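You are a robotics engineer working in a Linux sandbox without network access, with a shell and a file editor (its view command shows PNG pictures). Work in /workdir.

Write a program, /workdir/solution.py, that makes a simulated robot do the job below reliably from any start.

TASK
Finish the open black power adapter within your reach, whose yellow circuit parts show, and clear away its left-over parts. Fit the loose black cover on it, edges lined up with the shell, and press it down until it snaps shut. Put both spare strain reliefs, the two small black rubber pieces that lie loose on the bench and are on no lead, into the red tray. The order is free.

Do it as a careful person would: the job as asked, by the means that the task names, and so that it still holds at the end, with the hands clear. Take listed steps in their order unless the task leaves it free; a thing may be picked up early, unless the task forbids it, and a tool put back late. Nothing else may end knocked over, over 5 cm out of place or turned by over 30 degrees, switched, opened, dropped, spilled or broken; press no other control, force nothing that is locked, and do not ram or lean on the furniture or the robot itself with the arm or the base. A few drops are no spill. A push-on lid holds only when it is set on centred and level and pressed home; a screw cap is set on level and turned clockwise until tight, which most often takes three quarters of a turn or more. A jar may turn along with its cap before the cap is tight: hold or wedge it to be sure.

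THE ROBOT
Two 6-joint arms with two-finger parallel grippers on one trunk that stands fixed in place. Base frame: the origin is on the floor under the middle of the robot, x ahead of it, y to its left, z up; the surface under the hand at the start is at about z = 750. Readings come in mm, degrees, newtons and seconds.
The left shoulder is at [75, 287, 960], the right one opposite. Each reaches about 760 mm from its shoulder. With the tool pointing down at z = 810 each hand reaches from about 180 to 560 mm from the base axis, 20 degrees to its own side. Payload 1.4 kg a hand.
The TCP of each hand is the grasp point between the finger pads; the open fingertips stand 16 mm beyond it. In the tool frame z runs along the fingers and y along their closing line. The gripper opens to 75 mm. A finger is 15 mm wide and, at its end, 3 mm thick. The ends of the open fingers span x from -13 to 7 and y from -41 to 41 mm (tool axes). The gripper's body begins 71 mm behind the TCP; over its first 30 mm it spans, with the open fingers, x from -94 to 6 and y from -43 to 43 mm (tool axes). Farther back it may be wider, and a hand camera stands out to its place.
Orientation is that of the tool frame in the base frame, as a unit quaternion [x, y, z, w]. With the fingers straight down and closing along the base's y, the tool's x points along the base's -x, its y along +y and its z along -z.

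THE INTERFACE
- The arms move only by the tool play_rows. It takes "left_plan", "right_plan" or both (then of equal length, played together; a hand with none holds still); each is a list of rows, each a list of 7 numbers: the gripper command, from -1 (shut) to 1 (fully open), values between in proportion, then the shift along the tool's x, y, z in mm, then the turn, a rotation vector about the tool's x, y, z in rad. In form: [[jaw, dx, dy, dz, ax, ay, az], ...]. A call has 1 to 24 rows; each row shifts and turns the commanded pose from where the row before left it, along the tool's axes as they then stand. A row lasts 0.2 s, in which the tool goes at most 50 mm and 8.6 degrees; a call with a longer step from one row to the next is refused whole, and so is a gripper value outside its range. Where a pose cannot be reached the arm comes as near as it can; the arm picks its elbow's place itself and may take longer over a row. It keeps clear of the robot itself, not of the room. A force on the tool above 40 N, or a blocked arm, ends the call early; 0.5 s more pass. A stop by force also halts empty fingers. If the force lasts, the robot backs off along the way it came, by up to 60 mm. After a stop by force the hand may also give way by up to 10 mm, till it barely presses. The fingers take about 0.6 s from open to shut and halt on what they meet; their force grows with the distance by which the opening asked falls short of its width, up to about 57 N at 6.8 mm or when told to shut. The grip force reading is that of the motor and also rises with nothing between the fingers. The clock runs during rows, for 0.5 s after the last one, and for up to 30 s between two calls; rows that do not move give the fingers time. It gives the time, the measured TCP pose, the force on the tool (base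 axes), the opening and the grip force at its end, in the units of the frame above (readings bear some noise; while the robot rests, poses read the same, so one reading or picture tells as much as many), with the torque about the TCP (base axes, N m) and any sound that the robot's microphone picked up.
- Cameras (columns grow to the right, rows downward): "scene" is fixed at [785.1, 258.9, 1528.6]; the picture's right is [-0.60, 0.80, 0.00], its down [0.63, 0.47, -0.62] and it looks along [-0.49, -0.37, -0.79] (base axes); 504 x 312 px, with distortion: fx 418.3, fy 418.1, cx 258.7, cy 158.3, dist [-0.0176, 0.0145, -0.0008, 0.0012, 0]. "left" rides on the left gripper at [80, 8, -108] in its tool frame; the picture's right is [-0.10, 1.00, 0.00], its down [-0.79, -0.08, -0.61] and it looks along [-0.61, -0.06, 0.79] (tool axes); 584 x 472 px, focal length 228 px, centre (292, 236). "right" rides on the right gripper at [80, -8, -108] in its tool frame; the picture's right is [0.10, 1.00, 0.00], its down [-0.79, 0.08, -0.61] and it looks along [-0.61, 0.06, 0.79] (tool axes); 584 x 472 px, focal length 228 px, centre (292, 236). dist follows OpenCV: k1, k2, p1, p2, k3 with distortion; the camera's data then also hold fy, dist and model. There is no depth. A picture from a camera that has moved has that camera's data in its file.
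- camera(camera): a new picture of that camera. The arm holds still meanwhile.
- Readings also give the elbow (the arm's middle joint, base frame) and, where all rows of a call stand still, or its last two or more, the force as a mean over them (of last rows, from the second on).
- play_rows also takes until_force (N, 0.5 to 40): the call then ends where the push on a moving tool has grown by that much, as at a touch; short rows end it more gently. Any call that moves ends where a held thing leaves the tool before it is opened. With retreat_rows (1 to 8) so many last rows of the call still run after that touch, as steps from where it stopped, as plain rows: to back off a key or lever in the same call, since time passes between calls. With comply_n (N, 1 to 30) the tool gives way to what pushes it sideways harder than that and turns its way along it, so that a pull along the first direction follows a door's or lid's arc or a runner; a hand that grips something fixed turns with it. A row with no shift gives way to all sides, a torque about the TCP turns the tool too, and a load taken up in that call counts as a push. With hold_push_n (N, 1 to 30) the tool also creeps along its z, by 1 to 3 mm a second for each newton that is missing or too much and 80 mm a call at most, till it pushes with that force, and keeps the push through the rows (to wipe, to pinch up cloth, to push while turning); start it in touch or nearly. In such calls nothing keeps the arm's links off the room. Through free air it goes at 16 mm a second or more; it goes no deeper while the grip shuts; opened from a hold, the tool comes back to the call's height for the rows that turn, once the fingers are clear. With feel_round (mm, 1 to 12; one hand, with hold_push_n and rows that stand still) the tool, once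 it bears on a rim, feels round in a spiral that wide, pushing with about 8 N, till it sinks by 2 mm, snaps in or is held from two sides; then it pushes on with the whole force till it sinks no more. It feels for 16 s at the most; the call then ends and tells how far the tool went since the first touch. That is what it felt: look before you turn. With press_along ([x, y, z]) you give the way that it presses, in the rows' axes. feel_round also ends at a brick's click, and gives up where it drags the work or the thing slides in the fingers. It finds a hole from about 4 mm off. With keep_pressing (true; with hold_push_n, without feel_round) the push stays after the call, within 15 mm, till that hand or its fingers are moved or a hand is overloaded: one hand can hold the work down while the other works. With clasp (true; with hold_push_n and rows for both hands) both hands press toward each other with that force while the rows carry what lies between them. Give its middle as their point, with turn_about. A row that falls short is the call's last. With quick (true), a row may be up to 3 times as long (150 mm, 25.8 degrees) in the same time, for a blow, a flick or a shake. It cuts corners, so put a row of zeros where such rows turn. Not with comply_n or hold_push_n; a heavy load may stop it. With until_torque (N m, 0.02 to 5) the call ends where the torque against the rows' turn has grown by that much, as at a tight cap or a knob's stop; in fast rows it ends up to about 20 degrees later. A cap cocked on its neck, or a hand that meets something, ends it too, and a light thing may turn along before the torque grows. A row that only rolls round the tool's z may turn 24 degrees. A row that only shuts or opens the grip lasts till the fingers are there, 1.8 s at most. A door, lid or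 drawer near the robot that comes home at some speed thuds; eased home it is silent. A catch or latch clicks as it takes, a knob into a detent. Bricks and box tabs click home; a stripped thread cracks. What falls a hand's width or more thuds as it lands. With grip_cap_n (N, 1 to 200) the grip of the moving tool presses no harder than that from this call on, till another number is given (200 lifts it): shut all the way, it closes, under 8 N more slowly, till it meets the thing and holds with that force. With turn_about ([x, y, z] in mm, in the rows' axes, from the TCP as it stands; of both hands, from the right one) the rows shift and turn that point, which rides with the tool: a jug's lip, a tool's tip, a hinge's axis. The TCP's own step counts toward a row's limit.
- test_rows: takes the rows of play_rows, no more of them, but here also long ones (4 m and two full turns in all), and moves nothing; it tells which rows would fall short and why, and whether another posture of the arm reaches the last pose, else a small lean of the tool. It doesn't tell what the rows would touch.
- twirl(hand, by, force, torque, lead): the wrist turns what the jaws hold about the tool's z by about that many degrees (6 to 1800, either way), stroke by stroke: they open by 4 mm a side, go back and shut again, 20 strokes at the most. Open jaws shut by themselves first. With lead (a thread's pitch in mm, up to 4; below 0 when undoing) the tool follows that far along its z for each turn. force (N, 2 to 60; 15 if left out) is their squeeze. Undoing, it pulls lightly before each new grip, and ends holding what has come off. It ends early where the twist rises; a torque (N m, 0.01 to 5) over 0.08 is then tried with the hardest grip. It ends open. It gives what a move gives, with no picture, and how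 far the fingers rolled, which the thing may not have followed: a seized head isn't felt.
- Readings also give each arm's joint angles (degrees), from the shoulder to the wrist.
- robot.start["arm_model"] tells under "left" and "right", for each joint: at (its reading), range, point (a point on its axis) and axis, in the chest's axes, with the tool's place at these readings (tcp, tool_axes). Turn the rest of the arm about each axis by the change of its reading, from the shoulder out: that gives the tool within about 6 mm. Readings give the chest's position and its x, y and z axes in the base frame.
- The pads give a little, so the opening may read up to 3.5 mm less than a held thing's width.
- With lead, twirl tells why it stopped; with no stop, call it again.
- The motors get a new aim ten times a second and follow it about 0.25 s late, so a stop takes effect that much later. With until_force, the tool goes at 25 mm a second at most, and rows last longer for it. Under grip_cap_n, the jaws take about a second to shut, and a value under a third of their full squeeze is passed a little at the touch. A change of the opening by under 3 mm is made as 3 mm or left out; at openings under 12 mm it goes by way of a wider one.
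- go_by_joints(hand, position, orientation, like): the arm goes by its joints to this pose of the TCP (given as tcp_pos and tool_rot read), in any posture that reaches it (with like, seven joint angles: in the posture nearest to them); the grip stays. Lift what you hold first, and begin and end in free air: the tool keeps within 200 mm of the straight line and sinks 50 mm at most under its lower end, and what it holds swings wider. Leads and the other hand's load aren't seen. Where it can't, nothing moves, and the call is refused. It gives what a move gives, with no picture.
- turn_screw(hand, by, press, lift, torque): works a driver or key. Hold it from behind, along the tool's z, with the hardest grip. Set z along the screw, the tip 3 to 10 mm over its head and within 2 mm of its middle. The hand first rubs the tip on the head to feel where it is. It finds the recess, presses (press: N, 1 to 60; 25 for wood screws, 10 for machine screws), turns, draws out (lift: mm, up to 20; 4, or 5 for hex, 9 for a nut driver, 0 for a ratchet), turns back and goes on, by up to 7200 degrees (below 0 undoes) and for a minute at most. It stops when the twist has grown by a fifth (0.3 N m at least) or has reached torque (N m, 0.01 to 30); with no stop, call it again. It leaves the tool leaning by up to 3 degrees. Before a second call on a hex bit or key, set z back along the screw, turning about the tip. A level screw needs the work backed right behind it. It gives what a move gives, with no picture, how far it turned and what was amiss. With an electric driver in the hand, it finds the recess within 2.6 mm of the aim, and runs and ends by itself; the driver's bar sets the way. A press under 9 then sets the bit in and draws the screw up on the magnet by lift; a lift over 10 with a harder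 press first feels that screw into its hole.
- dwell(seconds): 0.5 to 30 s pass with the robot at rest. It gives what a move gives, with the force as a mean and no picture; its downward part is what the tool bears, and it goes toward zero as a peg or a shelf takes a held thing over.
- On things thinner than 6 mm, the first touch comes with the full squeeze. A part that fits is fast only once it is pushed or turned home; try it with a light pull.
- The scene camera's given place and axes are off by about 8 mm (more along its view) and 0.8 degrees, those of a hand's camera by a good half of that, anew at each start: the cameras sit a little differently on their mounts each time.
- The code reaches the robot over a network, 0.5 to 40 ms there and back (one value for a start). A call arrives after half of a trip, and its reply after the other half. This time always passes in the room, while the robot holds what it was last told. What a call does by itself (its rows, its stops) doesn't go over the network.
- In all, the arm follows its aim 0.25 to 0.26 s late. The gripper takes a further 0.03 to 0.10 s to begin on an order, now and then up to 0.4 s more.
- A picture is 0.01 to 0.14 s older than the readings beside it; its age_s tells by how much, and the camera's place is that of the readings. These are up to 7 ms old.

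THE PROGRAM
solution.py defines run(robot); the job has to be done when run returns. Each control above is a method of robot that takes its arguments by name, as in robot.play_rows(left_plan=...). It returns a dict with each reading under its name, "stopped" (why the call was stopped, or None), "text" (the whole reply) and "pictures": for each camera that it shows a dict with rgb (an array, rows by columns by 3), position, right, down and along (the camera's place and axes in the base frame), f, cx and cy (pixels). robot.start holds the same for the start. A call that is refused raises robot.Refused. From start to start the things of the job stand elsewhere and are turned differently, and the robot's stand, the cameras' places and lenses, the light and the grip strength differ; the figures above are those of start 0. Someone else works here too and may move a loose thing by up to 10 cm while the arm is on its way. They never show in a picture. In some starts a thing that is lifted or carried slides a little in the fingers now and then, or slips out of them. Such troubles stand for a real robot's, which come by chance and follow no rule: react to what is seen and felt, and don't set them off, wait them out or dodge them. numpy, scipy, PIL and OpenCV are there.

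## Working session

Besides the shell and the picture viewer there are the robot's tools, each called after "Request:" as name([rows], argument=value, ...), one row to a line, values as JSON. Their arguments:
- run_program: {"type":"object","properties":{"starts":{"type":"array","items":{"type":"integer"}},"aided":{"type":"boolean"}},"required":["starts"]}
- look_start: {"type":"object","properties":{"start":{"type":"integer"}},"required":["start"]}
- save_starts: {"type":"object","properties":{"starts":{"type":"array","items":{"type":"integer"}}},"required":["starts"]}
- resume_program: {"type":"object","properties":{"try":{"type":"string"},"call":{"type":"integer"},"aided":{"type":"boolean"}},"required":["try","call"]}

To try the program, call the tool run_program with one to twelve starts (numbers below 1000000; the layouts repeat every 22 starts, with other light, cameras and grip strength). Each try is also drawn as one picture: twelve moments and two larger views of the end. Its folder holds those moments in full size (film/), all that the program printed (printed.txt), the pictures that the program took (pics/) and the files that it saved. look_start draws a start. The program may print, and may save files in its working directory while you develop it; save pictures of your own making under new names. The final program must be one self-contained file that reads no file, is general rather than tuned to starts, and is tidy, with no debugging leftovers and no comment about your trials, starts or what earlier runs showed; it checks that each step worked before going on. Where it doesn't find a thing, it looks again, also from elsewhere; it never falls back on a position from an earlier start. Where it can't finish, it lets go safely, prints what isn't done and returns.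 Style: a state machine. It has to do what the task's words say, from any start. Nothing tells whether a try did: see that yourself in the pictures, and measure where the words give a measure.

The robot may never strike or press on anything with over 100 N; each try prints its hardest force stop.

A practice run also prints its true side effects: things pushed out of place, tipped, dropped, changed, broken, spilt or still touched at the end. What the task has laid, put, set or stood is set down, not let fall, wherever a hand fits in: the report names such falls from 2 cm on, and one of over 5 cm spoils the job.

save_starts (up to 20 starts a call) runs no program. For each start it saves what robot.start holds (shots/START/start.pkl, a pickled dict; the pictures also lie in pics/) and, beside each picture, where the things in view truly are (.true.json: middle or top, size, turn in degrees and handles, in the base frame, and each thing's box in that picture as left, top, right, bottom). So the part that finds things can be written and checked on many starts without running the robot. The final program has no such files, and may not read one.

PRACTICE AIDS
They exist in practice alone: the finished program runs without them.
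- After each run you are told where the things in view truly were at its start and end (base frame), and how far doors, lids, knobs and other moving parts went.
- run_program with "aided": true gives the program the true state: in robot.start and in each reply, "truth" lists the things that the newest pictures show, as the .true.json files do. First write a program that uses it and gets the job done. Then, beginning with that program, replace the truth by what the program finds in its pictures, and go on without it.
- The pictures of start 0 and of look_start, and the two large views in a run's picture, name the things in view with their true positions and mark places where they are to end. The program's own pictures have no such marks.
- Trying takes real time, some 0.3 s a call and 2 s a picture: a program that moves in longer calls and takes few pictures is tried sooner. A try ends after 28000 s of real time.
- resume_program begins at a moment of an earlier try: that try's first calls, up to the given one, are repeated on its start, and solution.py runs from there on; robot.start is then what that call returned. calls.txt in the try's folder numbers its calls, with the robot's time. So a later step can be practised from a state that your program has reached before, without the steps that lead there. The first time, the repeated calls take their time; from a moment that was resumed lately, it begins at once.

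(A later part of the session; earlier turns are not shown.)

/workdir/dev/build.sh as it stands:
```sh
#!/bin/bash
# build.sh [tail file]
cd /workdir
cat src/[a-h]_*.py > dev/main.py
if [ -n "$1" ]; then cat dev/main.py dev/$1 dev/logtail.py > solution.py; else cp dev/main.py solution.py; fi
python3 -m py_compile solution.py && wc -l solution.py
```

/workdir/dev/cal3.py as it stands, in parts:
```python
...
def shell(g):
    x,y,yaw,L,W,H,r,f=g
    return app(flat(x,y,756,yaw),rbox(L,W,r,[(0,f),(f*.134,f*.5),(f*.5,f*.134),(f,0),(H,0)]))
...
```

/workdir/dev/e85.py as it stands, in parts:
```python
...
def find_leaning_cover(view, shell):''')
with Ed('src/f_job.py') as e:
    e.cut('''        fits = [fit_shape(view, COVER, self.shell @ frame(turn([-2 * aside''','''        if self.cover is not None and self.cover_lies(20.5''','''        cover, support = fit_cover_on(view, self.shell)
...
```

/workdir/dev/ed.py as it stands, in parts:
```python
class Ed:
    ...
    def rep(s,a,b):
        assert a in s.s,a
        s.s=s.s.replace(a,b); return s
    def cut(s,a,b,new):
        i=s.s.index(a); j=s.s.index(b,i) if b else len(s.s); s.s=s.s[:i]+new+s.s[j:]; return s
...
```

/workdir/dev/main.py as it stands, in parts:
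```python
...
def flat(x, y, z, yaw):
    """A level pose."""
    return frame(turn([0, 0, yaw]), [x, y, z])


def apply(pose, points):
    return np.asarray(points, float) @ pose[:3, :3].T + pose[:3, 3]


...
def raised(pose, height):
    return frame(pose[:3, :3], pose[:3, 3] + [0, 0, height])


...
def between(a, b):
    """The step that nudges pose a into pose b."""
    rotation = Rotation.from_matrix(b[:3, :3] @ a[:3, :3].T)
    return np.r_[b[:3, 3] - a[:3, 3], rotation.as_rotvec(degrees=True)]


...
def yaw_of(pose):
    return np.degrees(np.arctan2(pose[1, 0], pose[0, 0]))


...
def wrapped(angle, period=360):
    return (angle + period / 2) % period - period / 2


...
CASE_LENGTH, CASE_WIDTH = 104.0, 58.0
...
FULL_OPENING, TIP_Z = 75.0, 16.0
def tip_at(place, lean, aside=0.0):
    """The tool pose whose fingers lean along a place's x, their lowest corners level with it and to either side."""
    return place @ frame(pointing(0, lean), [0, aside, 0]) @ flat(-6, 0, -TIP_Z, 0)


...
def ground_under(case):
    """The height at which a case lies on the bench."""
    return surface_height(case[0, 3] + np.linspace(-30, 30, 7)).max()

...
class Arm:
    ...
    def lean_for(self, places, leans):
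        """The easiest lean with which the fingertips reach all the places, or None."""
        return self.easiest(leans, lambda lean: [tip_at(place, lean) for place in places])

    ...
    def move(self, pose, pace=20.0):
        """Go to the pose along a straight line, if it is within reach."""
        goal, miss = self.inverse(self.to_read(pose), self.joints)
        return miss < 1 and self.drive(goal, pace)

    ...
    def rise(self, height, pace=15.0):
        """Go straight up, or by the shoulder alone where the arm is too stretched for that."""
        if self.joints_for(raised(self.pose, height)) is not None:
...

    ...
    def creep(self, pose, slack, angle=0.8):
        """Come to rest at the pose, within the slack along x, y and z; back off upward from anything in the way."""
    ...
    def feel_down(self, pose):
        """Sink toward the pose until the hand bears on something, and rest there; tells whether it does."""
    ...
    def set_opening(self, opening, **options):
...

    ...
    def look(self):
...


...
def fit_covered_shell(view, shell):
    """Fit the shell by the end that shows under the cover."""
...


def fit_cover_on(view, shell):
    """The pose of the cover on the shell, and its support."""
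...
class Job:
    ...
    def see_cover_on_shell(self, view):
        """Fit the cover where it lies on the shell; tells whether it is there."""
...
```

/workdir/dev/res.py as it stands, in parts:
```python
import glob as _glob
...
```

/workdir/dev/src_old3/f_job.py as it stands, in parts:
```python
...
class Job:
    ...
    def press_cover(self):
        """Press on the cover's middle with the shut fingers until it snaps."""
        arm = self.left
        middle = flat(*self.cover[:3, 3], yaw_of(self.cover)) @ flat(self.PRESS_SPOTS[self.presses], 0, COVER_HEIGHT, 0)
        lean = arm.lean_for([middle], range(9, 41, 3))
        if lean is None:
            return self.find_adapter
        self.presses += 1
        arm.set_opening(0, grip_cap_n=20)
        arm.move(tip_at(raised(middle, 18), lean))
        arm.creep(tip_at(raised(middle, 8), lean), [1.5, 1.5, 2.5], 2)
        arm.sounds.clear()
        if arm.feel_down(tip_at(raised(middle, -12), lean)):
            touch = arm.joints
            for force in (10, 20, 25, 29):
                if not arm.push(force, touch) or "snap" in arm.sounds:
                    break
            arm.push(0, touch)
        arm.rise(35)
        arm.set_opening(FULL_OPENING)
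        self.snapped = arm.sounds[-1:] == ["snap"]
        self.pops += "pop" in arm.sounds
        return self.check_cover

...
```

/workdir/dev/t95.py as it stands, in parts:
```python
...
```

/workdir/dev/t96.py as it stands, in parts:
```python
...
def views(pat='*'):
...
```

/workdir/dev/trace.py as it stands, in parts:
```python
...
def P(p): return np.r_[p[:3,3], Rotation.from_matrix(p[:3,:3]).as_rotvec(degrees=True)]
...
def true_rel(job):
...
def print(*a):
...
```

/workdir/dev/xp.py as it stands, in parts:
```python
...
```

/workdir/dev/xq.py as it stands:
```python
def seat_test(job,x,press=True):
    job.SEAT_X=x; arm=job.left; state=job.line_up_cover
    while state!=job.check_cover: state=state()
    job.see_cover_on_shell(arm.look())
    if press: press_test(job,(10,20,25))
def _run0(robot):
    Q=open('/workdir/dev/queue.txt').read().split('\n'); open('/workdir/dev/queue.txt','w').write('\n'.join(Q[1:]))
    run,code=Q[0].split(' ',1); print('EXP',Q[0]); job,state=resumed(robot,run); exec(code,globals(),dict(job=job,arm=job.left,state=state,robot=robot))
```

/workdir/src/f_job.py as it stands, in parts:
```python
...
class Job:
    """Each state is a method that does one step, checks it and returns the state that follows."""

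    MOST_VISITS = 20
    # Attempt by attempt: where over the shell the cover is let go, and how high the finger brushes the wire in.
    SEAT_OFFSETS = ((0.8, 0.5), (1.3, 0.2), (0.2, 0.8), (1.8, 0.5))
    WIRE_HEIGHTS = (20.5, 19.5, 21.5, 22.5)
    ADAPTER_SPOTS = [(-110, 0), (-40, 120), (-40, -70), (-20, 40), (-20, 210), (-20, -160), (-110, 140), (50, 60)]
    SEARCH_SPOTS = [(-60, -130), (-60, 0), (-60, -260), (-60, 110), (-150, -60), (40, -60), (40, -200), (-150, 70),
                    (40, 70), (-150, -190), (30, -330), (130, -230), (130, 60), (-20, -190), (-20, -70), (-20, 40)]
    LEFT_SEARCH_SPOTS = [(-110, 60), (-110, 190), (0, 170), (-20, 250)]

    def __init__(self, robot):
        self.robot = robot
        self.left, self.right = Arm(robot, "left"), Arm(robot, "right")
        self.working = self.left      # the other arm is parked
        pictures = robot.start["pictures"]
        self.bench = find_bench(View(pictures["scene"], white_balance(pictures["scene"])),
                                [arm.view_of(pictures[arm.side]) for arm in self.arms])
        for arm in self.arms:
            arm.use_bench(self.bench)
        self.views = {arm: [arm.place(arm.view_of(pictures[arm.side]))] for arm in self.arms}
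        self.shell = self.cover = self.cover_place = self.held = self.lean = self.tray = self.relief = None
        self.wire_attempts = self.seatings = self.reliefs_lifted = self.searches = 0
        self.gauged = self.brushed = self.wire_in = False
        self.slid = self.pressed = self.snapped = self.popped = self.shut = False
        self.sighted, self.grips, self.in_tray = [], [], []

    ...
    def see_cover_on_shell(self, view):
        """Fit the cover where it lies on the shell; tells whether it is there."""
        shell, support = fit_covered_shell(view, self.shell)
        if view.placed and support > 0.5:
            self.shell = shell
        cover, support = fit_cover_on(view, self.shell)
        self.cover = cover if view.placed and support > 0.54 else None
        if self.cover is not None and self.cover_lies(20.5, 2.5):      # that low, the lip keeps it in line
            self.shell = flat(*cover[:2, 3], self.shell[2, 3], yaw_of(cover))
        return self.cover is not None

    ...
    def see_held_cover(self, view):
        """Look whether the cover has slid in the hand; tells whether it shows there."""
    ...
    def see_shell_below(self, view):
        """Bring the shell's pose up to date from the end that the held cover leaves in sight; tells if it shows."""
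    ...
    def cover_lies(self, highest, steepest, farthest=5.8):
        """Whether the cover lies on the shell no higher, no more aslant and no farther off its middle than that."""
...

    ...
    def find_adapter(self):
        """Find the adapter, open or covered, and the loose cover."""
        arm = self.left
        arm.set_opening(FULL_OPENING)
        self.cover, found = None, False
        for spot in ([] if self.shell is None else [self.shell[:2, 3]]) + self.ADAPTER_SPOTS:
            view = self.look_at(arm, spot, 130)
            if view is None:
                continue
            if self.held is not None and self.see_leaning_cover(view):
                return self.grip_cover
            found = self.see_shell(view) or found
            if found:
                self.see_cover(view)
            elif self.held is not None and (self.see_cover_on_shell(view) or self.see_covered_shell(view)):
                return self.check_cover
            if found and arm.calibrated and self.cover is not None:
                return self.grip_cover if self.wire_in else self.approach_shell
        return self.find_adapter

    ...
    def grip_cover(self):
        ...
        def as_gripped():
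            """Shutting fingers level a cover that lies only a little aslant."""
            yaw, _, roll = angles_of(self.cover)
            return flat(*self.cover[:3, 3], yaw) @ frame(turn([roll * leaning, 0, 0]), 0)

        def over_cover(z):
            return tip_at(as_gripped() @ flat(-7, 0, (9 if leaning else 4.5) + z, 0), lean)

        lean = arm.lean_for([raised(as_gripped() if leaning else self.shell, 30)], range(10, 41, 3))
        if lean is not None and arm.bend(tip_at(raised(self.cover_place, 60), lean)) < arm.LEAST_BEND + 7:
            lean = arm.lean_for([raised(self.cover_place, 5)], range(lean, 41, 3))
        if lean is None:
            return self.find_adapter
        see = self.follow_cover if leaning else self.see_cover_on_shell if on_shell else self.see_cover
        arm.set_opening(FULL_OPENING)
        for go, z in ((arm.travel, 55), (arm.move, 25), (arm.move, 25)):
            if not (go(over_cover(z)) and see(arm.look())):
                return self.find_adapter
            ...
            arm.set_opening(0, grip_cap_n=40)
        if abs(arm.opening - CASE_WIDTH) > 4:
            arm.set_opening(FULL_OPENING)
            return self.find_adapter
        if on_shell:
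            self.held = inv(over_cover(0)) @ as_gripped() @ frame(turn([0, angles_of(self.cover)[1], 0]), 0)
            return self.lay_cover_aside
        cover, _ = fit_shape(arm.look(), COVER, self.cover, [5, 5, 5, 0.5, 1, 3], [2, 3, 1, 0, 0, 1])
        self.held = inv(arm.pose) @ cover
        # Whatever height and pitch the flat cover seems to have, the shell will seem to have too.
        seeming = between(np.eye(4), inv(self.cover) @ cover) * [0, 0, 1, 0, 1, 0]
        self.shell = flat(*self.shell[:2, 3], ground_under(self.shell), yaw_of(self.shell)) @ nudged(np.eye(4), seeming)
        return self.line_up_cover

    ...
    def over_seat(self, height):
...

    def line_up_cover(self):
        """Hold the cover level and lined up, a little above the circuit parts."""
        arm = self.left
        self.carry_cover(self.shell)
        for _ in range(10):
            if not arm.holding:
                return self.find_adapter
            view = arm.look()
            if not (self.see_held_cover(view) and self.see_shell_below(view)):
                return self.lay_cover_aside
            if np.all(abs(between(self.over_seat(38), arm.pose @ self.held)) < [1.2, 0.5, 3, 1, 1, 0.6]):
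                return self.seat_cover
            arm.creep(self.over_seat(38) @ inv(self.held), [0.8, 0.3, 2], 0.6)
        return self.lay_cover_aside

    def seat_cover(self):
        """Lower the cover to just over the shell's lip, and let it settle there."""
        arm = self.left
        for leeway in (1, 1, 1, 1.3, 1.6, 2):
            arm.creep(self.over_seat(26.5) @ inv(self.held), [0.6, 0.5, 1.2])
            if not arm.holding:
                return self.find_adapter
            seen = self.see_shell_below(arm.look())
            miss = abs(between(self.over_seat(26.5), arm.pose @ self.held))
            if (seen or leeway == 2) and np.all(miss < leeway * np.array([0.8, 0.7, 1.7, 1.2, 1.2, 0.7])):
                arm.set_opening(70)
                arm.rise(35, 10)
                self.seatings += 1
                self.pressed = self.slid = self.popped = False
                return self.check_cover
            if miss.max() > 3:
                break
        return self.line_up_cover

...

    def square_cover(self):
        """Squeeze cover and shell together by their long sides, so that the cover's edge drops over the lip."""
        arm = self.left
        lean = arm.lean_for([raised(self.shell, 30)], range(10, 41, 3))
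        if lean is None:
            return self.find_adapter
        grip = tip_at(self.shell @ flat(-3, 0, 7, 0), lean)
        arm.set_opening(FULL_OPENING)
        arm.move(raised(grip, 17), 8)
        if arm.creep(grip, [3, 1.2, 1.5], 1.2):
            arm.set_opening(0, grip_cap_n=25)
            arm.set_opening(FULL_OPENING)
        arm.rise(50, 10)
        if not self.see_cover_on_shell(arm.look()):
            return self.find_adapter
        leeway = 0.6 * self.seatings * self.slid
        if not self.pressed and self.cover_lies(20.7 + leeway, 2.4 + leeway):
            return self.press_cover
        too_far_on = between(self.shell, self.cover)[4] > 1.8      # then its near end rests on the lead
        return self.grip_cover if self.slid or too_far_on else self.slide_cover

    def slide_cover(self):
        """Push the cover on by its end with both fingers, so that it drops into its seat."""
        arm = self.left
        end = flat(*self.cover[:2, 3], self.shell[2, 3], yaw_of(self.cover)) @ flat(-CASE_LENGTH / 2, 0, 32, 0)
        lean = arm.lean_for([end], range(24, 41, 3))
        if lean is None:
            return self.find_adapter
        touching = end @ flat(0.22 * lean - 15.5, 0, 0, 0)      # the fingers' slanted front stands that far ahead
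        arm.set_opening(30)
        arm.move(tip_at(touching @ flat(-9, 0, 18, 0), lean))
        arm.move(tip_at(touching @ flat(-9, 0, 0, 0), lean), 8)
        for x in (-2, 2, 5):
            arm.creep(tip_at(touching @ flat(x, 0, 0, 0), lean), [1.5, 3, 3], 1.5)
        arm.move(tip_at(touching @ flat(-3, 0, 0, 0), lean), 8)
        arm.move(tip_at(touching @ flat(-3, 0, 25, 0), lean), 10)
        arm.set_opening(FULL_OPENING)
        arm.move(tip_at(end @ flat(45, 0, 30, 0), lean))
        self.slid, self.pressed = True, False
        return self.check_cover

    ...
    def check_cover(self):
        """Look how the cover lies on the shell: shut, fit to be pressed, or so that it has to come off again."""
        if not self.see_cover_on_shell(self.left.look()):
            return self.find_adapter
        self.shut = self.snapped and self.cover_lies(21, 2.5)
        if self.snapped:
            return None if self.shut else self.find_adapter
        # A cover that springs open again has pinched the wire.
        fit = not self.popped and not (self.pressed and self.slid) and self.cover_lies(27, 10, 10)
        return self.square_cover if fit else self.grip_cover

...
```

View /workdir/view/m.png

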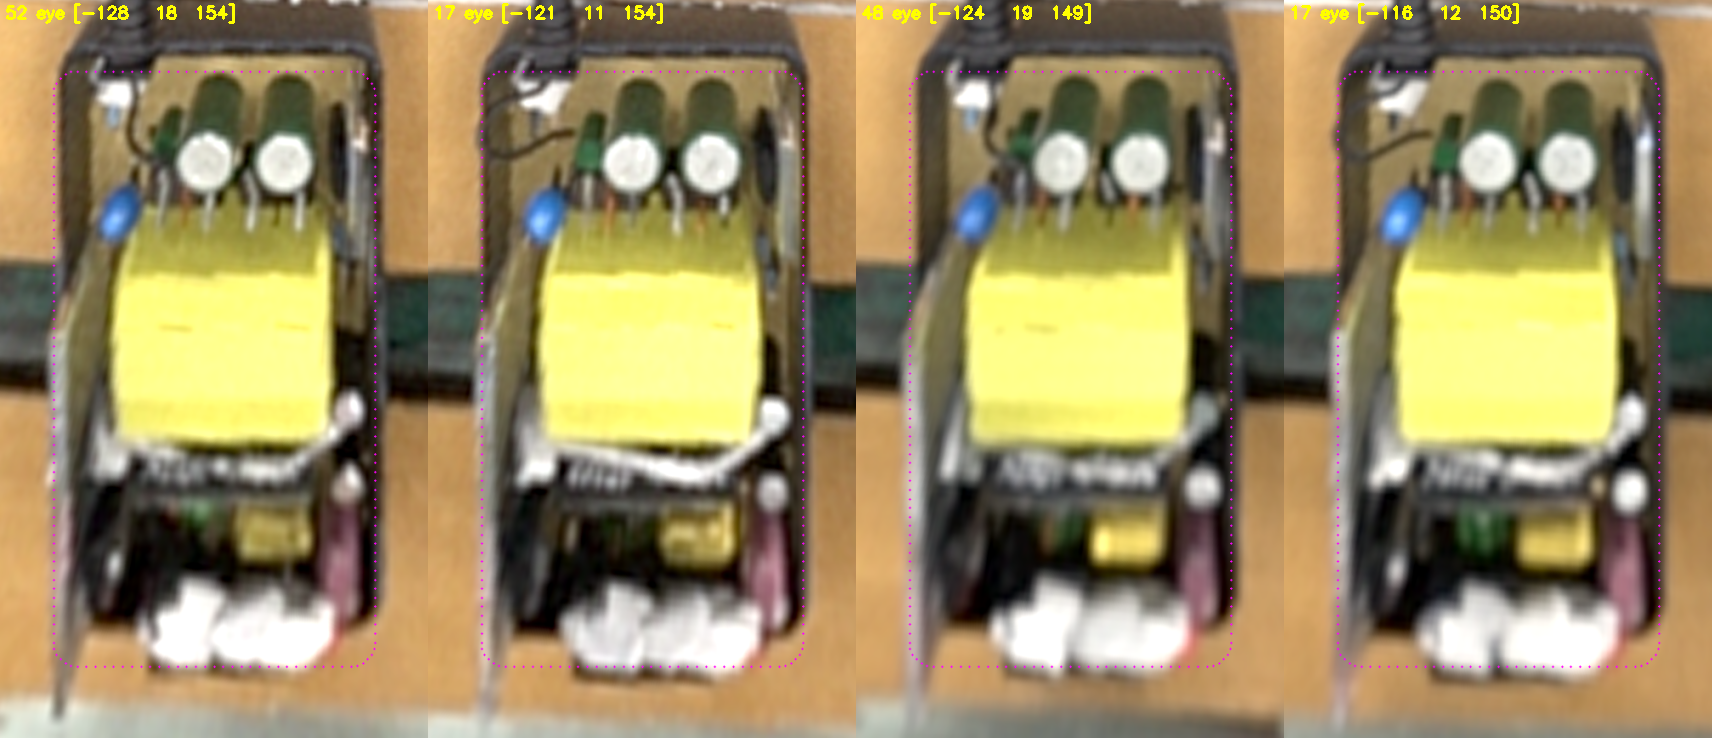

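```bash
cd /workdir/dev; cat xh.py | head -20; cat > xh.py <<'E'
def say(job,tag):
    job.see_cover_on_shell(job.left.look()); print('  >>',tag,true_rel(job))
def sq(job,x=-3,z=7,force=25,lift=0,leans=range(10,41,3),dyaw=0):
    arm=job.left; spot=job.shell@flat(x,0,z,dyaw); lean=arm.lean_for([raised(spot,23)],leans)
    if lean is None: print('  no lean'); return
    grip=tip_at(spot,lean); arm.set_opening(75); arm.move(raised(grip,17),8)
    ok=arm.creep(grip,[3,1.2,1.5],1.0); arm.set_opening(0,grip_cap_n=force); w=arm.opening
    if lift:
        p=arm.pose; arm.creep(raised(p,lift),[3,3,1.5],2); arm.feel_down(raised(p,-1))
    y=yaw_of(arm.pose)+180; arm.set_opening(75); arm.rise(50,10)
    say(job,'sq x%d z%d f%d lift%d lean%d %s w%.1f handyaw %.1f'%(x,z,force,lift,lean,ok,w,wrapped(y)))
E
cat trace.py res.py xp.py xh.py xq.py > tail.py; ./build.sh tail.py
cat > queue.txt <<'E'
095_start265 job.see_cover_on_shell(arm.look()); sq(job,35,9); sq(job,-3,5,50,4); sq(job,-25,7); sq(job,35,9,50,4)
E
```

```text
def shove(arm,force,joints):
    pose,slopes=arm.forward(joints)
    torques=force@slopes[:3]/np.radians(1)/1000
    return arm.play(arm.path_to(joints+torques/arm.STIFFNESS,3.0,straight=False),still=2)
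def square(job):
    arm=job.left; job.shell[1,3]=job.cover[1,3]
    lean=arm.lean_for([raised(job.shell,30)],range(10,41,3)); grip=tip_at(job.shell@flat(-3,0,7,0),lean)
    arm.set_opening(75); arm.move(raised(grip,17),8)
    if arm.creep(grip,[3,1.2,1.5],1.2): arm.set_opening(0,grip_cap_n=25); arm.set_opening(75)
    arm.rise(50,10); job.see_cover_on_shell(arm.look())
def drag_test(job,x=None,sq=True,share=0.8,bias=0,f=7):
    arm=job.left; robot=job.robot; job.shell[2,3]+=bias
    if x is not None: seat_test(job,x,False)
    else: job.see_cover_on_shell(arm.look())
    if sq: square(job)
    arm.sounds.clear()
    mid=job.cover@flat(-3,0,19,0); mid=flat(*mid[:3,3],yaw_of(job.cover)); lean=arm.lean_for([mid],range(9,41,3))
    arm.set_opening(0,grip_cap_n=20); arm.move(tip_at(raised(mid,18),lean)); arm.creep(tip_at(raised(mid,8),lean),[1.5,1.5,2.5],2)
    def tell(tag): robot.camera(camera='left'); print('  %s tip %s F %s %s %s'%(tag,apply(inv(job.shell)@arm.pose,[6,0,16]),arm.force,arm.sounds,true_rel(job)))
    arm.feel_down(tip_at(raised(mid,-12),lean)); touch=arm.joints; tell('touch %d'%lean)
1983 solution.py
```

Request:
resume_program(try="095_start265", call=114, aided=true)

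```text
start 265: the program ran to its end; ended at 204 s after 119 calls; force stops 0; side effects: none; picture: runs/096_start265/film.png
truly, at the start (base frame, mm): closed power adapter middle [524.0, -22.0, 772.0], turned -133.0 degrees; spare strain relief middle [417.0, -7.0, 754.0], turned -98.0 degrees; red reject tray middle [634.0, -153.0, 775.0], turned 42.0 degrees; spare strain relief middle [453.0, -84.0, 760.0], turned 22.0 degrees; white rag middle [256.0, -166.0, 762.0], its own corners [[341.0, -146.0, 760.0], [287.0, -172.0, 753.0], [226.0, -262.0, 758.0], [174.0, -76.0, 742.0]], 49% lying open; output lead middle [455.0, 64.0, 756.0]; strain relief middle [471.0, 6.0, 773.0], turned -133.0 degrees; coiled lead middle [506.0, 144.0, 755.0], turned 47.0 degrees; plug lead middle [531.0, 190.0, 752.0]; adapter cover middle [594.0, 43.0, 765.0], turned -135.0 degrees; white rag middle [401.0, -399.0, 764.0], its own corners [[482.0, -363.0, 755.0], [422.0, -388.0, 751.0], [301.0, -458.0, 753.0], [400.0, -277.0, 751.0]], 40% lying open; barrel plug middle [583.0, 224.0, 755.0], turned -135.0 degrees
truly, at the end (base frame, mm): closed power adapter middle [526.0, -27.0, 772.0], turned -135.0 degrees; spare strain relief middle [417.0, -7.0, 754.0], turned -98.0 degrees; red reject tray middle [634.0, -153.0, 775.0], turned 42.0 degrees; spare strain relief middle [453.0, -84.0, 760.0], turned 22.0 degrees; adapter cover middle [525.0, -27.0, 785.0], turned -134.0 degrees; strain relief middle [473.0, 2.0, 773.0], turned -135.0 degrees; output lead middle [457.0, 62.0, 756.0]; coiled lead middle [506.0, 144.0, 755.0], turned 47.0 degrees; plug lead middle [531.0, 190.0, 752.0]; white rag middle [256.0, -166.0, 762.0], its own corners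 [[341.0, -146.0, 760.0], [287.0, -172.0, 753.0], [226.0, -262.0, 758.0], [174.0, -76.0, 742.0]], 49% lying open; white rag middle [401.0, -399.0, 764.0], its own corners [[482.0, -363.0, 755.0], [422.0, -388.0, 751.0], [301.0, -458.0, 753.0], [400.0, -277.0, 751.0]], 40% lying open; aluminium profile middle [743.0, -276.0, 770.0], turned -133.0 degrees
truly, parts that move: desk fan speed dial turns from 0 (shut) to 120 (open) degrees: 0 at the start, 0 to 0 on the way, 0 at the end
calls 120 pictures 5
```

```bash
cd /workdir; cut -c1-150 runs/096_start265/trace.txt | grep -v "grip 5"
```

```text
EXP 095_start265 job.see_cover_on_shell(arm.look()); sq(job,35,9); sq(job,-3,5,50,4); sq(job,-25,7); sq(job,35,9,50,4)
resumed at 114 check_cover
  #1 on shell [ 2.4  1.6 22.7 -4.8 -1.8  0.4] truth [ 0.7  0.7 22.5] yaw -1 tilt 6 | adapter [524.0, -22.0] -133 0
  #21 on shell [ 2.   0.4 21.2 -2.9 -2.8 -0.9] truth [ 0.  -0.  21.5] yaw -1 tilt 4 | adapter [523.0, -22.0] -134 0
  >> sq x35 z9 f25 lift0 lean40 True w57.9 handyaw 0.6 [ 0.  -0.  21.5] yaw -1 tilt 4 | adapter [523.0, -22.0] -134 0
  feel True tip z 759.2
  #55 on shell [ 0.7 -0.1 20.7 -2.8 -3.2 -0.9] truth [-0.7  0.7 21.5] yaw -2 tilt 4 | adapter [524.0, -25.0] -134 0
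  >> sq x-3 z5 f50 lift4 lean31 True w57.8 handyaw 0.6 [-0.7  0.7 21.5] yaw -2 tilt 4 | adapter [524.0, -25.0] -134 0
  #77 on shell [ 0.9 -0.1 19.7  0.  -3.7 -0.4] truth [-0.7 -0.7 20.5] yaw -1 tilt 3 | adapter [524.0, -25.0] -134 0
  >> sq x-25 z7 f25 lift0 lean25 True w57.8 handyaw 0.7 [-0.7 -0.7 20.5] yaw -1 tilt 3 | adapter [524.0, -25.0] -134 0
  feel False tip z 763.7
  #119 on shell [ 0.   0.  18.6  0.   0.3 -0. ] truth [-0.7 -0.7 19.5] yaw 1 tilt 0 | adapter [526.0, -27.0] -135 0
  >> sq x35 z9 f50 lift4 lean40 True w57.6 handyaw 0.8 [-0.7 -0.7 19.5] yaw 1 tilt 0 | adapter [526.0, -27.0] -135 0
calls 120 pictures 5
```

```bash
cd /workdir/dev; for s in 265 276; do python t95.py 095_start$s; done; cat > t100.py <<'E'
from t96 import *
G={}
for n,c,v,sh,t,st in views():
    if t[2]>20 or abs(t[0])>2 or t[4]>1: continue
    base=flat(*sh[:2,3],755,yaw_of(sh)); out=[]
    for s in (sh,base):
        s2,_=fit_covered_shell(v,s); cov,su=fit_cover_on(v,s2); r=P(inv(s2)@cov); out+=[r[2]-t[2],r[4],r[0]-t[0]]
    G.setdefault(n,[]).append(out)
for n,R_ in G.items(): R_=np.array(R_); print(n,len(R_),R_.mean(0),'z2',R_[:,3])
E
python t100.py
```

```text
254 2 [-0.5  0.1 -2.9 -0.7  0.2 -2.8] z2 [-0.6 -0.8]
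255 2 [-2.5  0.4  1.7 -1.3  0.5  0.7] z2 [-0.4 -2.1]
256 3 [-1.   0.   2.4 -1.4  0.1  2.6] z2 [-1.3 -1.2 -1.5]
257 2 [-1.3  0.2  1.1 -0.4  0.2  0.5] z2 [-0.1 -0.8]
258 3 [-0.6  0.   0.1 -0.9  0.1  0.2] z2 [-0.8 -0.8 -1.1]
259 1 [ 3.   0.6 -0.5  3.2  0.6 -0.6] z2 [3.2]
260 3 [-0.7  0.   0.1 -1.3  0.2  0.5] z2 [-1.  -1.3 -1.6]
261 3 [-1.1 -0.1  1.5 -0.9 -0.1  1.4] z2 [-0.9 -0.7 -1. ]
262 3 [-0.4  0.2 -0.7 -0.5  0.2 -0.7] z2 [ 0.  -0.8 -0.8]
263 3 [-1.3 -0.2  0.3 -1.3 -0.2  0.3] z2 [-1.3 -1.1 -1.5]
264 3 [-0.5  0.2  1.2 -0.7  0.4  1.3] z2 [-0.3 -0.7 -1.2]
266 3 [-1.1 -0.8  0.2 -1.9 -0.8  0.6] z2 [-1.7 -1.9 -2.2]
267 3 [-0.6 -0.   0.7 -0.9  0.   0.9] z2 [-0.6 -0.8 -1.2]
268 2 [-0.5 -0.1 -2.6 -1.4 -0.1 -2.4] z2 [-1.3 -1.4]
269 3 [-1.   0.1  0.1 -2.2  0.2  0.7] z2 [-1.8 -2.2 -2.7]
270 3 [-2.1 -0.2  0.6 -1.4 -0.2  0.3] z2 [-1.2 -1.3 -1.6]
271 2 [-1.1 -0.1  1.1 -1.4 -0.1  1.4] z2 [-1.2 -1.6]
274 3 [-1.2 -0.5  0.2 -2.2 -0.4  0.8] z2 [-2.  -2.1 -2.5]
275 3 [-0.9 -0.4  3.2 -1.5 -0.4  3.4] z2 [-1.4 -1.3 -1.7]
265 1 [-1.   0.   0.1 -2.1  0.1  0.9] z2 [-2.1]
276 3 [ 0.7 -0.3 -0.7 -1.6 -0.3  0.1] z2 [-1.2 -1.5 -1.9]
```

```bash
cd /workdir/dev; python - <<'E'
from ed import Ed
with Ed('src/f_job.py') as e:
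    e.rep('MOST_VISITS = 20','MOST_VISITS = 40')
    e.rep('''    # Attempt by attempt: where over the shell the cover is let go, and how high the finger brushes the wire in.
    SEAT_OFFSETS = ((0.8, 0.5), (1.3, 0.2), (0.2, 0.8), (1.8, 0.5))
    WIRE_HEIGHTS = (20.5, 19.5, 21.5, 22.5)
''','''    # Attempt by attempt, in the shell: how high the finger brushes the wire in, where the cover is let go
    # and where along it the fingers squeeze.
    WIRE_HEIGHTS = (20.5, 19.5, 21.5, 22.5)
    SEAT_OFFSETS = ((0.2, 0.2), (0, 0.1), (0.6, 0.4), (-0.6, -0.2))
    SQUEEZE_SPOTS = (-3, 35, -25, 35, -3, 35)
''')
    e.rep('''        self.shell = self.cover = self.cover_place = self.held = self.lean = self.tray = self.relief = None
        self.wire_attempts = self.seatings = self.reliefs_lifted = self.searches = 0
        self.gauged = self.brushed = self.wire_in = False
        self.slid = self.pressed = self.snapped = self.popped = self.shut = False
''','''        self.shell = self.shell_place = self.cover = self.cover_place = self.held = self.lean = None
        self.wire_attempts = self.seatings = self.squeezes = self.slides = self.presses = 0
        self.gauged = self.brushed = self.wire_in = self.snapped = self.popped = self.shut = False
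        self.tray = self.relief = self.ground = None
        self.reliefs_lifted = self.searches = 0
''')
    e.rep('''        if self.cover is not None and self.cover_lies(20.5, 2.5):      # that low, the lip keeps it in line
''','''        if self.cover is not None and self.cover_lies(20.3, 2.5):      # that low, the lip keeps it in line
''')
    e.rep('''        lean = arm.lean_for([raised(as_gripped() if leaning else self.shell, 30)], range(10, 41, 3))
''','''        lean = arm.lean_for([raised(as_gripped() if leaning else self.shell, 30)], range(19, 41, 3))
''')
    e.rep('''        self.held = inv(arm.pose) @ cover
''','''        self.held, self.shell_place = inv(arm.pose) @ cover, self.shell
''')
    e.cut('''        for _ in range(10):
            if not arm.holding:
                return self.find_adapter
            view = arm.look()''','''    def seat_cover(self):''','''        misses = 0
        for _ in range(12):
            if not arm.holding:
                return self.find_adapter
            view = arm.look()
            if not (self.see_held_cover(view) and self.see_shell_below(view)):
                misses += 1
            elif np.all(abs(between(self.over_seat(38), arm.pose @ self.held)) < [1.2, 0.5, 3, 1, 1, 0.6]):
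                return self.seat_cover
            if misses > 2:
                break
            arm.creep(self.over_seat(38 + misses) @ inv(self.held), [0.8, 0.3, 2], 0.6)
        return self.lay_cover_aside

''')
    e.rep('''        for leeway in (1, 1, 1, 1.3, 1.6, 2):
            arm.creep(self.over_seat(26.5) @ inv(self.held), [0.6, 0.5, 1.2])
''','''        for leeway in (1, 1, 1.2, 1.4, 1.8, 2.5):
            arm.creep(self.over_seat(26.5) @ inv(self.held), [0.5, 0.4, 1.2], 0.7)
''')
    e.rep('''            if (seen or leeway == 2) and np.all(miss < leeway * np.array([0.8, 0.7, 1.7, 1.2, 1.2, 0.7])):
                arm.set_opening(70)
                arm.rise(35, 10)
                self.seatings += 1
                self.pressed = self.slid = self.popped = False
''','''            if (seen or leeway > 2) and np.all(miss < leeway * np.array([0.6, 0.55, 1.7, 1.2, 1.2, 0.6])):
                arm.set_opening(70)
                arm.rise(35, 10)
                self.shell = self.shell_place = flat(*self.shell[:2, 3], ground_under(self.shell) - 1, yaw_of(self.shell))
                self.seatings += 1
                self.squeezes = self.slides = self.presses = 0
                self.popped = False
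''')
    e.cut('''    def square_cover(self):''','''    def slide_cover(self):''','''    def along_shell(self, x, z):
        """A place on the shell's middle line, turned as the shell was when it got its cover."""
        return flat(*apply(self.shell, [x, 0, z]), yaw_of(self.shell_place))

    def square_cover(self):
        """Squeeze cover and shell together by their long sides, so that the cover's edge drops over the lip."""
        arm, spot = self.left, self.along_shell(self.SQUEEZE_SPOTS[self.squeezes], 7.5)
        self.squeezes += 1
        lean = arm.lean_for([raised(spot, 23)], range(10, 41, 3))
        arm.set_opening(FULL_OPENING)
        if lean and arm.move(tip_at(raised(spot, 17), lean), 8) and arm.creep(tip_at(spot, lean), [3, 1.2, 1.5], 1):
            arm.set_opening(0, grip_cap_n=40)
            drift = self.shell[0, 3] - self.shell_place[0, 3]
            if drift > 4:      # pushing on the cover has moved the adapter, and its lead pulls
                arm.creep(tip_at(spot @ flat(-min(drift, 12), 0, 1, 0), lean), [2, 3, 1.5], 1.2)
                self.shell = self.shell @ flat(-min(drift, 12), 0, 0, 0)
            arm.set_opening(FULL_OPENING)
        arm.rise(50, 10)
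        if not self.see_cover_on_shell(arm.look()):
            return self.find_adapter
        if self.presses < 2 and self.cover_lies(20 + 0.3 * self.seatings, 2.2 + 0.2 * self.seatings):
            return self.press_cover
        along, _, _, roll, pitch, _ = between(np.eye(4), inv(self.shell) @ self.cover)
        if self.squeezes == len(self.SQUEEZE_SPOTS) or along > 5.8 or along > 2 and pitch > 1.8:
            return self.grip_cover      # from too far on, it cannot slide back
        caught = pitch < -2.2 and abs(roll) < 4      # by its near end, so that a push cannot take it too far
        return self.slide_cover if self.slides < 2 and (caught or self.squeezes == 3) else self.square_cover

''')
    e.rep('''        end = flat(*self.cover[:2, 3], self.shell[2, 3], yaw_of(self.cover)) @ flat(-CASE_LENGTH / 2, 0, 32, 0)
''','''        end = flat(*self.cover[:2, 3], self.shell[2, 3], yaw_of(self.shell_place)) @ flat(-CASE_LENGTH / 2, 0, 32, 0)
''')
    e.rep('''        self.slid, self.pressed = True, False
''','''        self.slides += 1
''')
    e.rep('''        self.pressed = True
''','''        self.presses += 1
''')
    e.rep('''        fit = not self.popped and not (self.pressed and self.slid) and self.cover_lies(27, 10, 10)
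''','''        fit = not self.popped and self.squeezes < len(self.SQUEEZE_SPOTS) and self.cover_lies(27, 10, 10)
''')
    e.cut('''    def along_shell(self, x, z):''','''    def square_cover(self):''','')
    e.rep('''        arm, spot = self.left, self.along_shell(self.SQUEEZE_SPOTS[self.squeezes], 7.5)
''','''        arm = self.left
        spot = flat(*apply(self.shell, [self.SQUEEZE_SPOTS[self.squeezes], 0, 7.5]), yaw_of(self.shell_place))
''')
E
cat ../src/e_reliefs.py; W=125 ./tr.sh 095_start276 300 | sed -n '/grip_relief #508/,$p' | head -60
```

```text
# ------------------------------------------------------ the strain reliefs

def brightness(rgb):
    """On a log scale, so that an edge counts alike on light and on dark ground."""
    return np.log(0.4 * rgb[..., 0] + 0.6 * rgb[..., 1] + 8).astype(np.float32)


def resting(view, point):
    """Where a relief lies that shows at this point: in the groove, on the boards or beside them."""
    eye = view.pose[:3, 3]
    groove, boards, bench = (eye + (point - eye) * (ground + RELIEF_HEIGHT - eye[2]) / (point[2] - eye[2])
                             for ground in (GROOVE_Z, BOARD_Z, BENCH_Z))
    return groove if abs(groove[0]) < GROOVE_HALF - 2 else boards if BOARDS_NEAR < boards[0] < BOARDS_FAR else bench


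def fit_relief(view, spot, reach=5):
    """Fit a strain relief near a spot: its pose, the contrast of its outline, and its support."""
    image = 100 * brightness(view.rgb)
    shifts = box(range(-reach, reach + 1), range(-reach, reach + 1), [0])[:, None]
    scale = view.focal / apply(inv(view.pose), spot)[2]
    found = []
    for yaw in range(0, 360, 15):
        points, normals = outline(view, RELIEF, flat(*spot, yaw))
        pixels = view.project(apply(flat(*spot, yaw), points) + shifts)
        rise = sample(image, pixels + (1 + scale) * normals) - sample(image, pixels - 0.8 * normals)
        contrast = (np.clip(rise, -30, 60) * view.shows(pixels)).mean(axis=1)
        found.append((contrast.max(), yaw, spot + shifts[contrast.argmax(), 0]))
    contrast, yaw, spot = max(found, key=lambda fit: fit[0])
    pose, support = fit_shape(view, RELIEF, flat(*resting(view, spot), yaw), [2, 2, 0, 0, 0, 10], image=image)
    return pose, contrast, support


class Ground(TopView):
    """The bench near a camera, and what lies on it. Bare, the bench looks alike all along its length.

    With leeway (0 to 2), fainter things and less tidy surroundings still pass for a loose relief.
    """

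    def __init__(self, view, leeway=0):
        super().__init__(view, BOARD_Z + 1, xs=(-260, 330), ys=(-480, 380))
        self.view, self.leeway = view, leeway
        self.valid &= (self.distance < 480) & (self.x > BENCH_EDGE)
        # The bright trim mirrors the room, so its shades tell nothing.
        self.light = np.minimum(brightness(self.rgb), np.where(self.x < TRIM_EDGE + 2, 4.7, 9).astype(np.float32))
        self.usual = np.ma.median(np.ma.array(self.light, mask=~self.valid), axis=1).filled(0)[:, None]
        self.darkening = (self.usual - self.light) * self.valid
        self.dark = black(self.rgb) & (self.darkening > 0.5)
        self.cases = np.zeros_like(self.dark)
        for blob in self.blobs(opened(self.dark, 7)):
            self.cases[tuple((blob - self.origin).T)] = len(blob) > 600
        self.cases = closed(self.cases, 33)
        wood = (self.x > TRIM_EDGE) & (self.x < BOARDS_FAR) & (abs(self.x - BENCH_LINES[:, :1, None]).min(axis=0) > 6)
        self.cloth = wood & (abs(self.x) > GROOVE_HALF) & (woodiness(self.rgb) < 0.2) & (self.rgb[..., 0] < 235)
        self.cloth = opened(self.cloth & ~self.dark & self.valid, 7)

    def specks(self):
        """Spots that are darker than the bench to either side of them."""
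        dips = cv2.morphologyEx(self.light, cv2.MORPH_BLACKHAT, np.ones((1, 35), np.uint8))
        dips = cv2.GaussianBlur(np.minimum(dips, 0.8) * self.valid, (0, 0), 3.5)
        peaks = (dips == cv2.dilate(dips, disk(15))) & (dips > np.where(self.usual > 4.75, 0.3, 0.16) * 0.8 ** self.leeway)
        blocked = self.cases | ~self.valid & (self.x > BENCH_EDGE)
        peaks &= ~grown(blocked, 10) & (self.distance < 2 * (self.eye[2] - BOARD_Z))
        return [resting(self.view, np.r_[cell + self.origin, self.height]) for cell in np.argwhere(peaks)]

    def covered_by(self, relief, margin):
        return sample(self.view.silhouette(apply(relief, RELIEF), margin), self.pixels) > 0

    def on_lead(self, relief):
        """Whether a dark line runs on from the thin end, as it does from the plug and from a fitted relief."""
        lines = np.minimum(self.darkening, cv2.morphologyEx(self.light, cv2.MORPH_BLACKHAT, disk(11)))
        fan = np.array([[(x, y, -2) for y in np.linspace(-1, 1, 21) * (0.45 * x - 2.5)] for x in range(13, 28)])
        darkness = np.percentile(self.behind(lines, apply(relief, fan)).max(axis=1), 20)
        return darkness > 0.3 + 0.05 * self.leeway + 0.3 * (abs(relief[0, 3]) < GROOVE_HALF)

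    def lies_free(self, relief, support):
        """Whether it is black, on no lead, and has the barer bench round it the less clear its outline is."""
        colour = np.median(self.behind(self.rgb, apply(relief, box(range(-8, 4), (-1, 0, 1), [0]))), axis=0)
        own = self.covered_by(relief, 2)
        ring = grown(own, 4) & ~own
        odd = self.dark & (self.darkening > 0.75) | (self.darkening < -0.75) | self.cloth | (redness(self.rgb) > 0.5)
        depth = self.darkening[self.covered_by(relief, 0)].mean() - np.median(self.darkening[ring])
        dark = depth > 0.25 - 0.02 * self.leeway or relief[0, 3] < TRIM_EDGE + 2
        bare = support - 2 * odd[ring].mean() > 0.44 - 0.05 * self.leeway and self.darkening[ring].std() < 0.4
        return dark and bare and black(colour) and colour[0] < 95 + 10 * self.leeway and not self.on_lead(relief)

    def reliefs(self):
        """The poses of the loose strain reliefs, the clearest first."""
        found = []
        fits = [fit_relief(self.view, spot) for spot in self.specks()]
        for pose, contrast, support in sorted(fits, key=lambda fit: -fit[1] * fit[2]):
            clear = contrast > 32 - 2 * self.leeway and support > 0.44 and BENCH_EDGE + 2 < pose[0, 3] < 280
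            if clear and not any_near(found, pose, 17) and self.lies_free(pose, support):
                found.append(pose)
        return found

    def heights(self, without=None):
        """How high the bench, or whatever lies there, reaches at each spot."""
        heights = cv2.dilate(np.float32(surface_height(self.x)), disk(3))
        dark = self.dark if without is None else self.dark & ~self.covered_by(without, 4)
        for mask, margin, top in ((dark, 2, heights + 5), (opened(dark, 5), 2, heights + 11), (self.cloth, 3, heights + 12),
                                  (self.cases, 3, BOARD_Z + 40), (opened(redness(self.rgb) > 0.5, 9), 10, TRAY_RIM_Z)):
            heights = np.where(grown(mask & self.valid, margin), np.maximum(heights, top), heights)
        return heights

    def intrusion(self, heights, points):
        """How deep the deepest of these points would sink into something."""
        cells = np.clip(np.round(points[..., :2] - self.origin).astype(int), 0, np.array(heights.shape) - 1)
        return np.maximum(heights[cells[..., 0], cells[..., 1]] - points[..., 2], 0).max(axis=-1)


def plan_grip(arm, ground, relief, tried=()):
    """The best grip on a relief, across it or by its ends: the tool's pose, or None, its opening and the yaw."""
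    waist = np.array([-2.0, 0, -RELIEF_HEIGHT])      # near the thick end: the thin one would squirt out of the grip
    heights, middle = ground.heights(relief), apply(relief, waist)
    grips = []
    for yaw in np.r_[0, 180, yaw_of(relief) + np.arange(0, 360, 10)]:
        offset = yaw - yaw_of(relief)
        place = flat(*middle, yaw)
        lean = arm.lean_for([raised(place, 50)], range(0, 41, 5)) if abs(wrapped(offset, 90)) < 35 else None
        if lean is None:
            continue
        extent = ((RELIEF - waist) @ turn([0, 0, offset]))[:, 1]
        awkward = (0.08 * abs(wrapped(offset, 90)) + 1.2 * (abs(wrapped(offset, 180)) > 45) + 0.04 * lean
                   + 0.06 * max(arm.GOOD_BEND - arm.bend(tip_at(place, lean)), 0)
                   + 0.004 * abs(wrapped(yaw - arm.heading(middle)))
                   + sum(abs(wrapped(yaw - old, 180)) < 25 for old in tried))
        for gaps in box((3, 5, 8), (3, 5, 8), [0])[:, :2]:
            low, high = extent.min() - gaps[0], extent.max() + gaps[1]
            points = hand_points(high - low)
            for ahead in range(-5, 7):
                pose = tip_at(place @ flat(ahead + 0.09 * lean - 6, (low + high) / 2, 0, 0), lean)
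                depth = ground.intrusion(heights, apply(pose, points))
                grips.append((awkward + np.sum(3 / gaps) + 0.04 * ahead ** 2 + depth, depth, pose, high - low, yaw))
    grips = [grip for grip in grips if grip[1] < 7]
    return min(grips, key=lambda grip: grip[0])[2:] if grips else (None, 0, np.nan)


def plan_handover(arm, ground):
    """A spot of bare bench with room around it, within easy reach of both arms; or None."""
    heights = ground.heights()
    bare = ground.valid & (heights <= cv2.dilate(np.float32(surface_height(ground.x)), disk(3)))
    room = np.minimum(cv2.distanceTransform(np.uint8(bare), cv2.DIST_L2, 3), 50)
    places = []
    for x, y, _ in box((-125, -105, -40), range(-200, -19, 15), [0]):
        place = flat(x, y, surface_height(x), arm.heading((x, y)))
        if ground.intrusion(heights, apply(tip_at(raised(place, 1), 0), hand_points(30))) == 0:
            places.append((room[tuple(np.int32([x, y]) - ground.origin)] - 0.05 * abs(y + 110), place))
    return max(places, key=lambda place: place[0])[1] if places else None


def reliefs_in(view, tray):
    """Where small black things lie on the tray's floor, in the tray's frame."""
    top = TopView(view, TRAY_FLOOR_Z + RELIEF_HEIGHT, xs=(-220, 400))
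    floor = np.all(abs((np.dstack([top.x, top.y]) - tray[:2, 3]) @ tray[:2, :2]) < TRAY_FLOOR, axis=2)
    tint = (top.rgb[..., 0] - top.rgb[..., 1]) / (top.rgb[..., 0] + 30)
    dark = (tint < 0.42) & (top.rgb[..., 0] < 130) & closed(redness(top.rgb) > 0.5, 31)
    red, found = redness(top.rgb) > 0.5, []
    for blob in top.blobs(opened(dark & floor, 3)):
        own = np.zeros_like(floor)
        own[tuple((blob - top.origin).T)] = True
        if 40 < len(blob) < 600 and red[grown(own, 5) & ~grown(own, 3)].mean() > 0.8:
            found += [apply(inv(tray), [*blob.mean(axis=0), 0])[:2]] * (1 + (len(blob) > 190))
    return found


def plan_release(arm, tray, taken):
    """A tool pose on the tray's floor, well clear of its rim and of what lies in it; or None."""
    poses, hand = [], hand_points(30)
    for spot in box(range(-60, 61, 15), range(-36, 37, 12), [TRAY_FLOOR_Z - BENCH_Z]):
        apart = min([40] + [norm(spot[:2] - other) for other in taken])
        for lean in range(0, 41, 8):
            pose = tip_at(flat(*apply(tray, spot), arm.heading(apply(tray, spot))), lean)
            points = apply(inv(tray) @ pose, hand)
            beside = abs(np.min(TRAY_FLOOR + 10 - abs(points[:, :2]), axis=1)) - 7
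            clearance = min(np.maximum(beside, points[:, 2] + BENCH_Z - TRAY_RIM_Z).min(), 20)
            bend = min(arm.bend(raised(pose, 75)), arm.GOOD_BEND) if clearance > 3 and apart > 22 else 0
            if bend > arm.LEAST_BEND:
                poses.append((clearance + 0.5 * (bend + apart) - 0.1 * lean - 0.05 * norm(spot[:2]), pose))
    return max(poses, key=lambda pose: pose[0])[1] if poses else None
== grip_relief #508
  plan lean 0 open 37 skew 80
  refit (-10.0 -28.9 753.0 y-115.6) c37 s0.45
  refit (-10.6 -29.1 753.0 y-105.1) c40 s0.50
  feel True tip z 757.8
  refit (-10.5 -33.8 753.0 y118.7) c40 s0.55
  #534 bottom True clear 8.1 in hand [7.4 4.8]
  feel True tip z 757.2
  refit (-10.6 -35.9 753.0 y107.6) c43 s0.59
  #547 bottom True clear 8.2 in hand [8.7 1.8]
== find_relief #549
  relief True (-9.7 -43.8 753.0 y98.2) right
== grip_relief #554
  plan lean 0 open 37 skew 81
  refit (-9.3 -45.0 753.0 y-111.6) c37 s0.41
  refit (-10.9 -44.2 753.0 y-104.1) c38 s0.60
  feel True tip z 757.9
  refit (-10.6 -50.8 753.0 y107.5) c42 s0.63
  #580 bottom True clear 8.2 in hand [7.9 7. ]
  feel True tip z 756.9
  refit (-10.6 -54.5 753.0 y105.2) c46 s0.75
  #594 bottom True clear 8.2 in hand [7.8 2.1]
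== find_relief #596
  relief False (-10.6 -54.5 753.0 y98.2) right
   #624 play_rows: right hand out of reach, approached as far as the arm can: row 14 (row 14: the arm would meet the robot's 
  relief False (1.7 92.3 753.0 y-6.1) left
== check_tray #648
  tray (170.2 24.7 750.0 y-83.3) has [[25, 3]]
== find_relief #652
  relief False (-4.6 -57.6 753.0 y-90.6) right
   #679 play_rows: right hand out of reach, approached as far as the arm can: row 14 (row 14: the arm would meet the robot's 
  relief False (0.3 93.8 753.0 y-12.6) left
== check_tray #703
  tray (170.2 24.7 750.0 y-83.4) has [[26, 3]]
== find_relief #707
  relief True (0.6 -57.4 753.0 y-104.5) right
== grip_relief #713
  plan lean 0 open 37 skew 100
  refit (-8.0 -56.6 753.0 y-99.3) c34 s0.60
  refit (-7.4 -58.1 753.0 y-98.6) c34 s0.60
  feel True tip z 756.1
  refit (-5.9 -52.1 753.0 y-97.4) c30 s0.47
  #736 bottom True clear -1.7 in hand [5.9 3.2]
  feel True tip z 754.5
  refit (-7.1 -58.3 753.0 y-98.2) c31 s0.61
  #752 bottom True clear 4.8 in hand [ 5.1 -7.6]
  feel True tip z 753.8
  refit (-6.1 -57.7 753.0 y-98.3) c36 s0.67
  #771 bottom True clear -1.6 in hand [7.8 4.4]
  grip 5.9
== place_relief #773
  tray (170.3 23.2 750.0 y-83.4) has [[27, 2]]
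  tray (170.4 26.1 750.0 y-83.3) has [[30, 2]]
  feel True tip z 760.9
== check_tray #792
  tray (170.7 24.6 750.0 y-83.4) has [[-13, -1], [26, 3]]
calls 799 pictures 132
```

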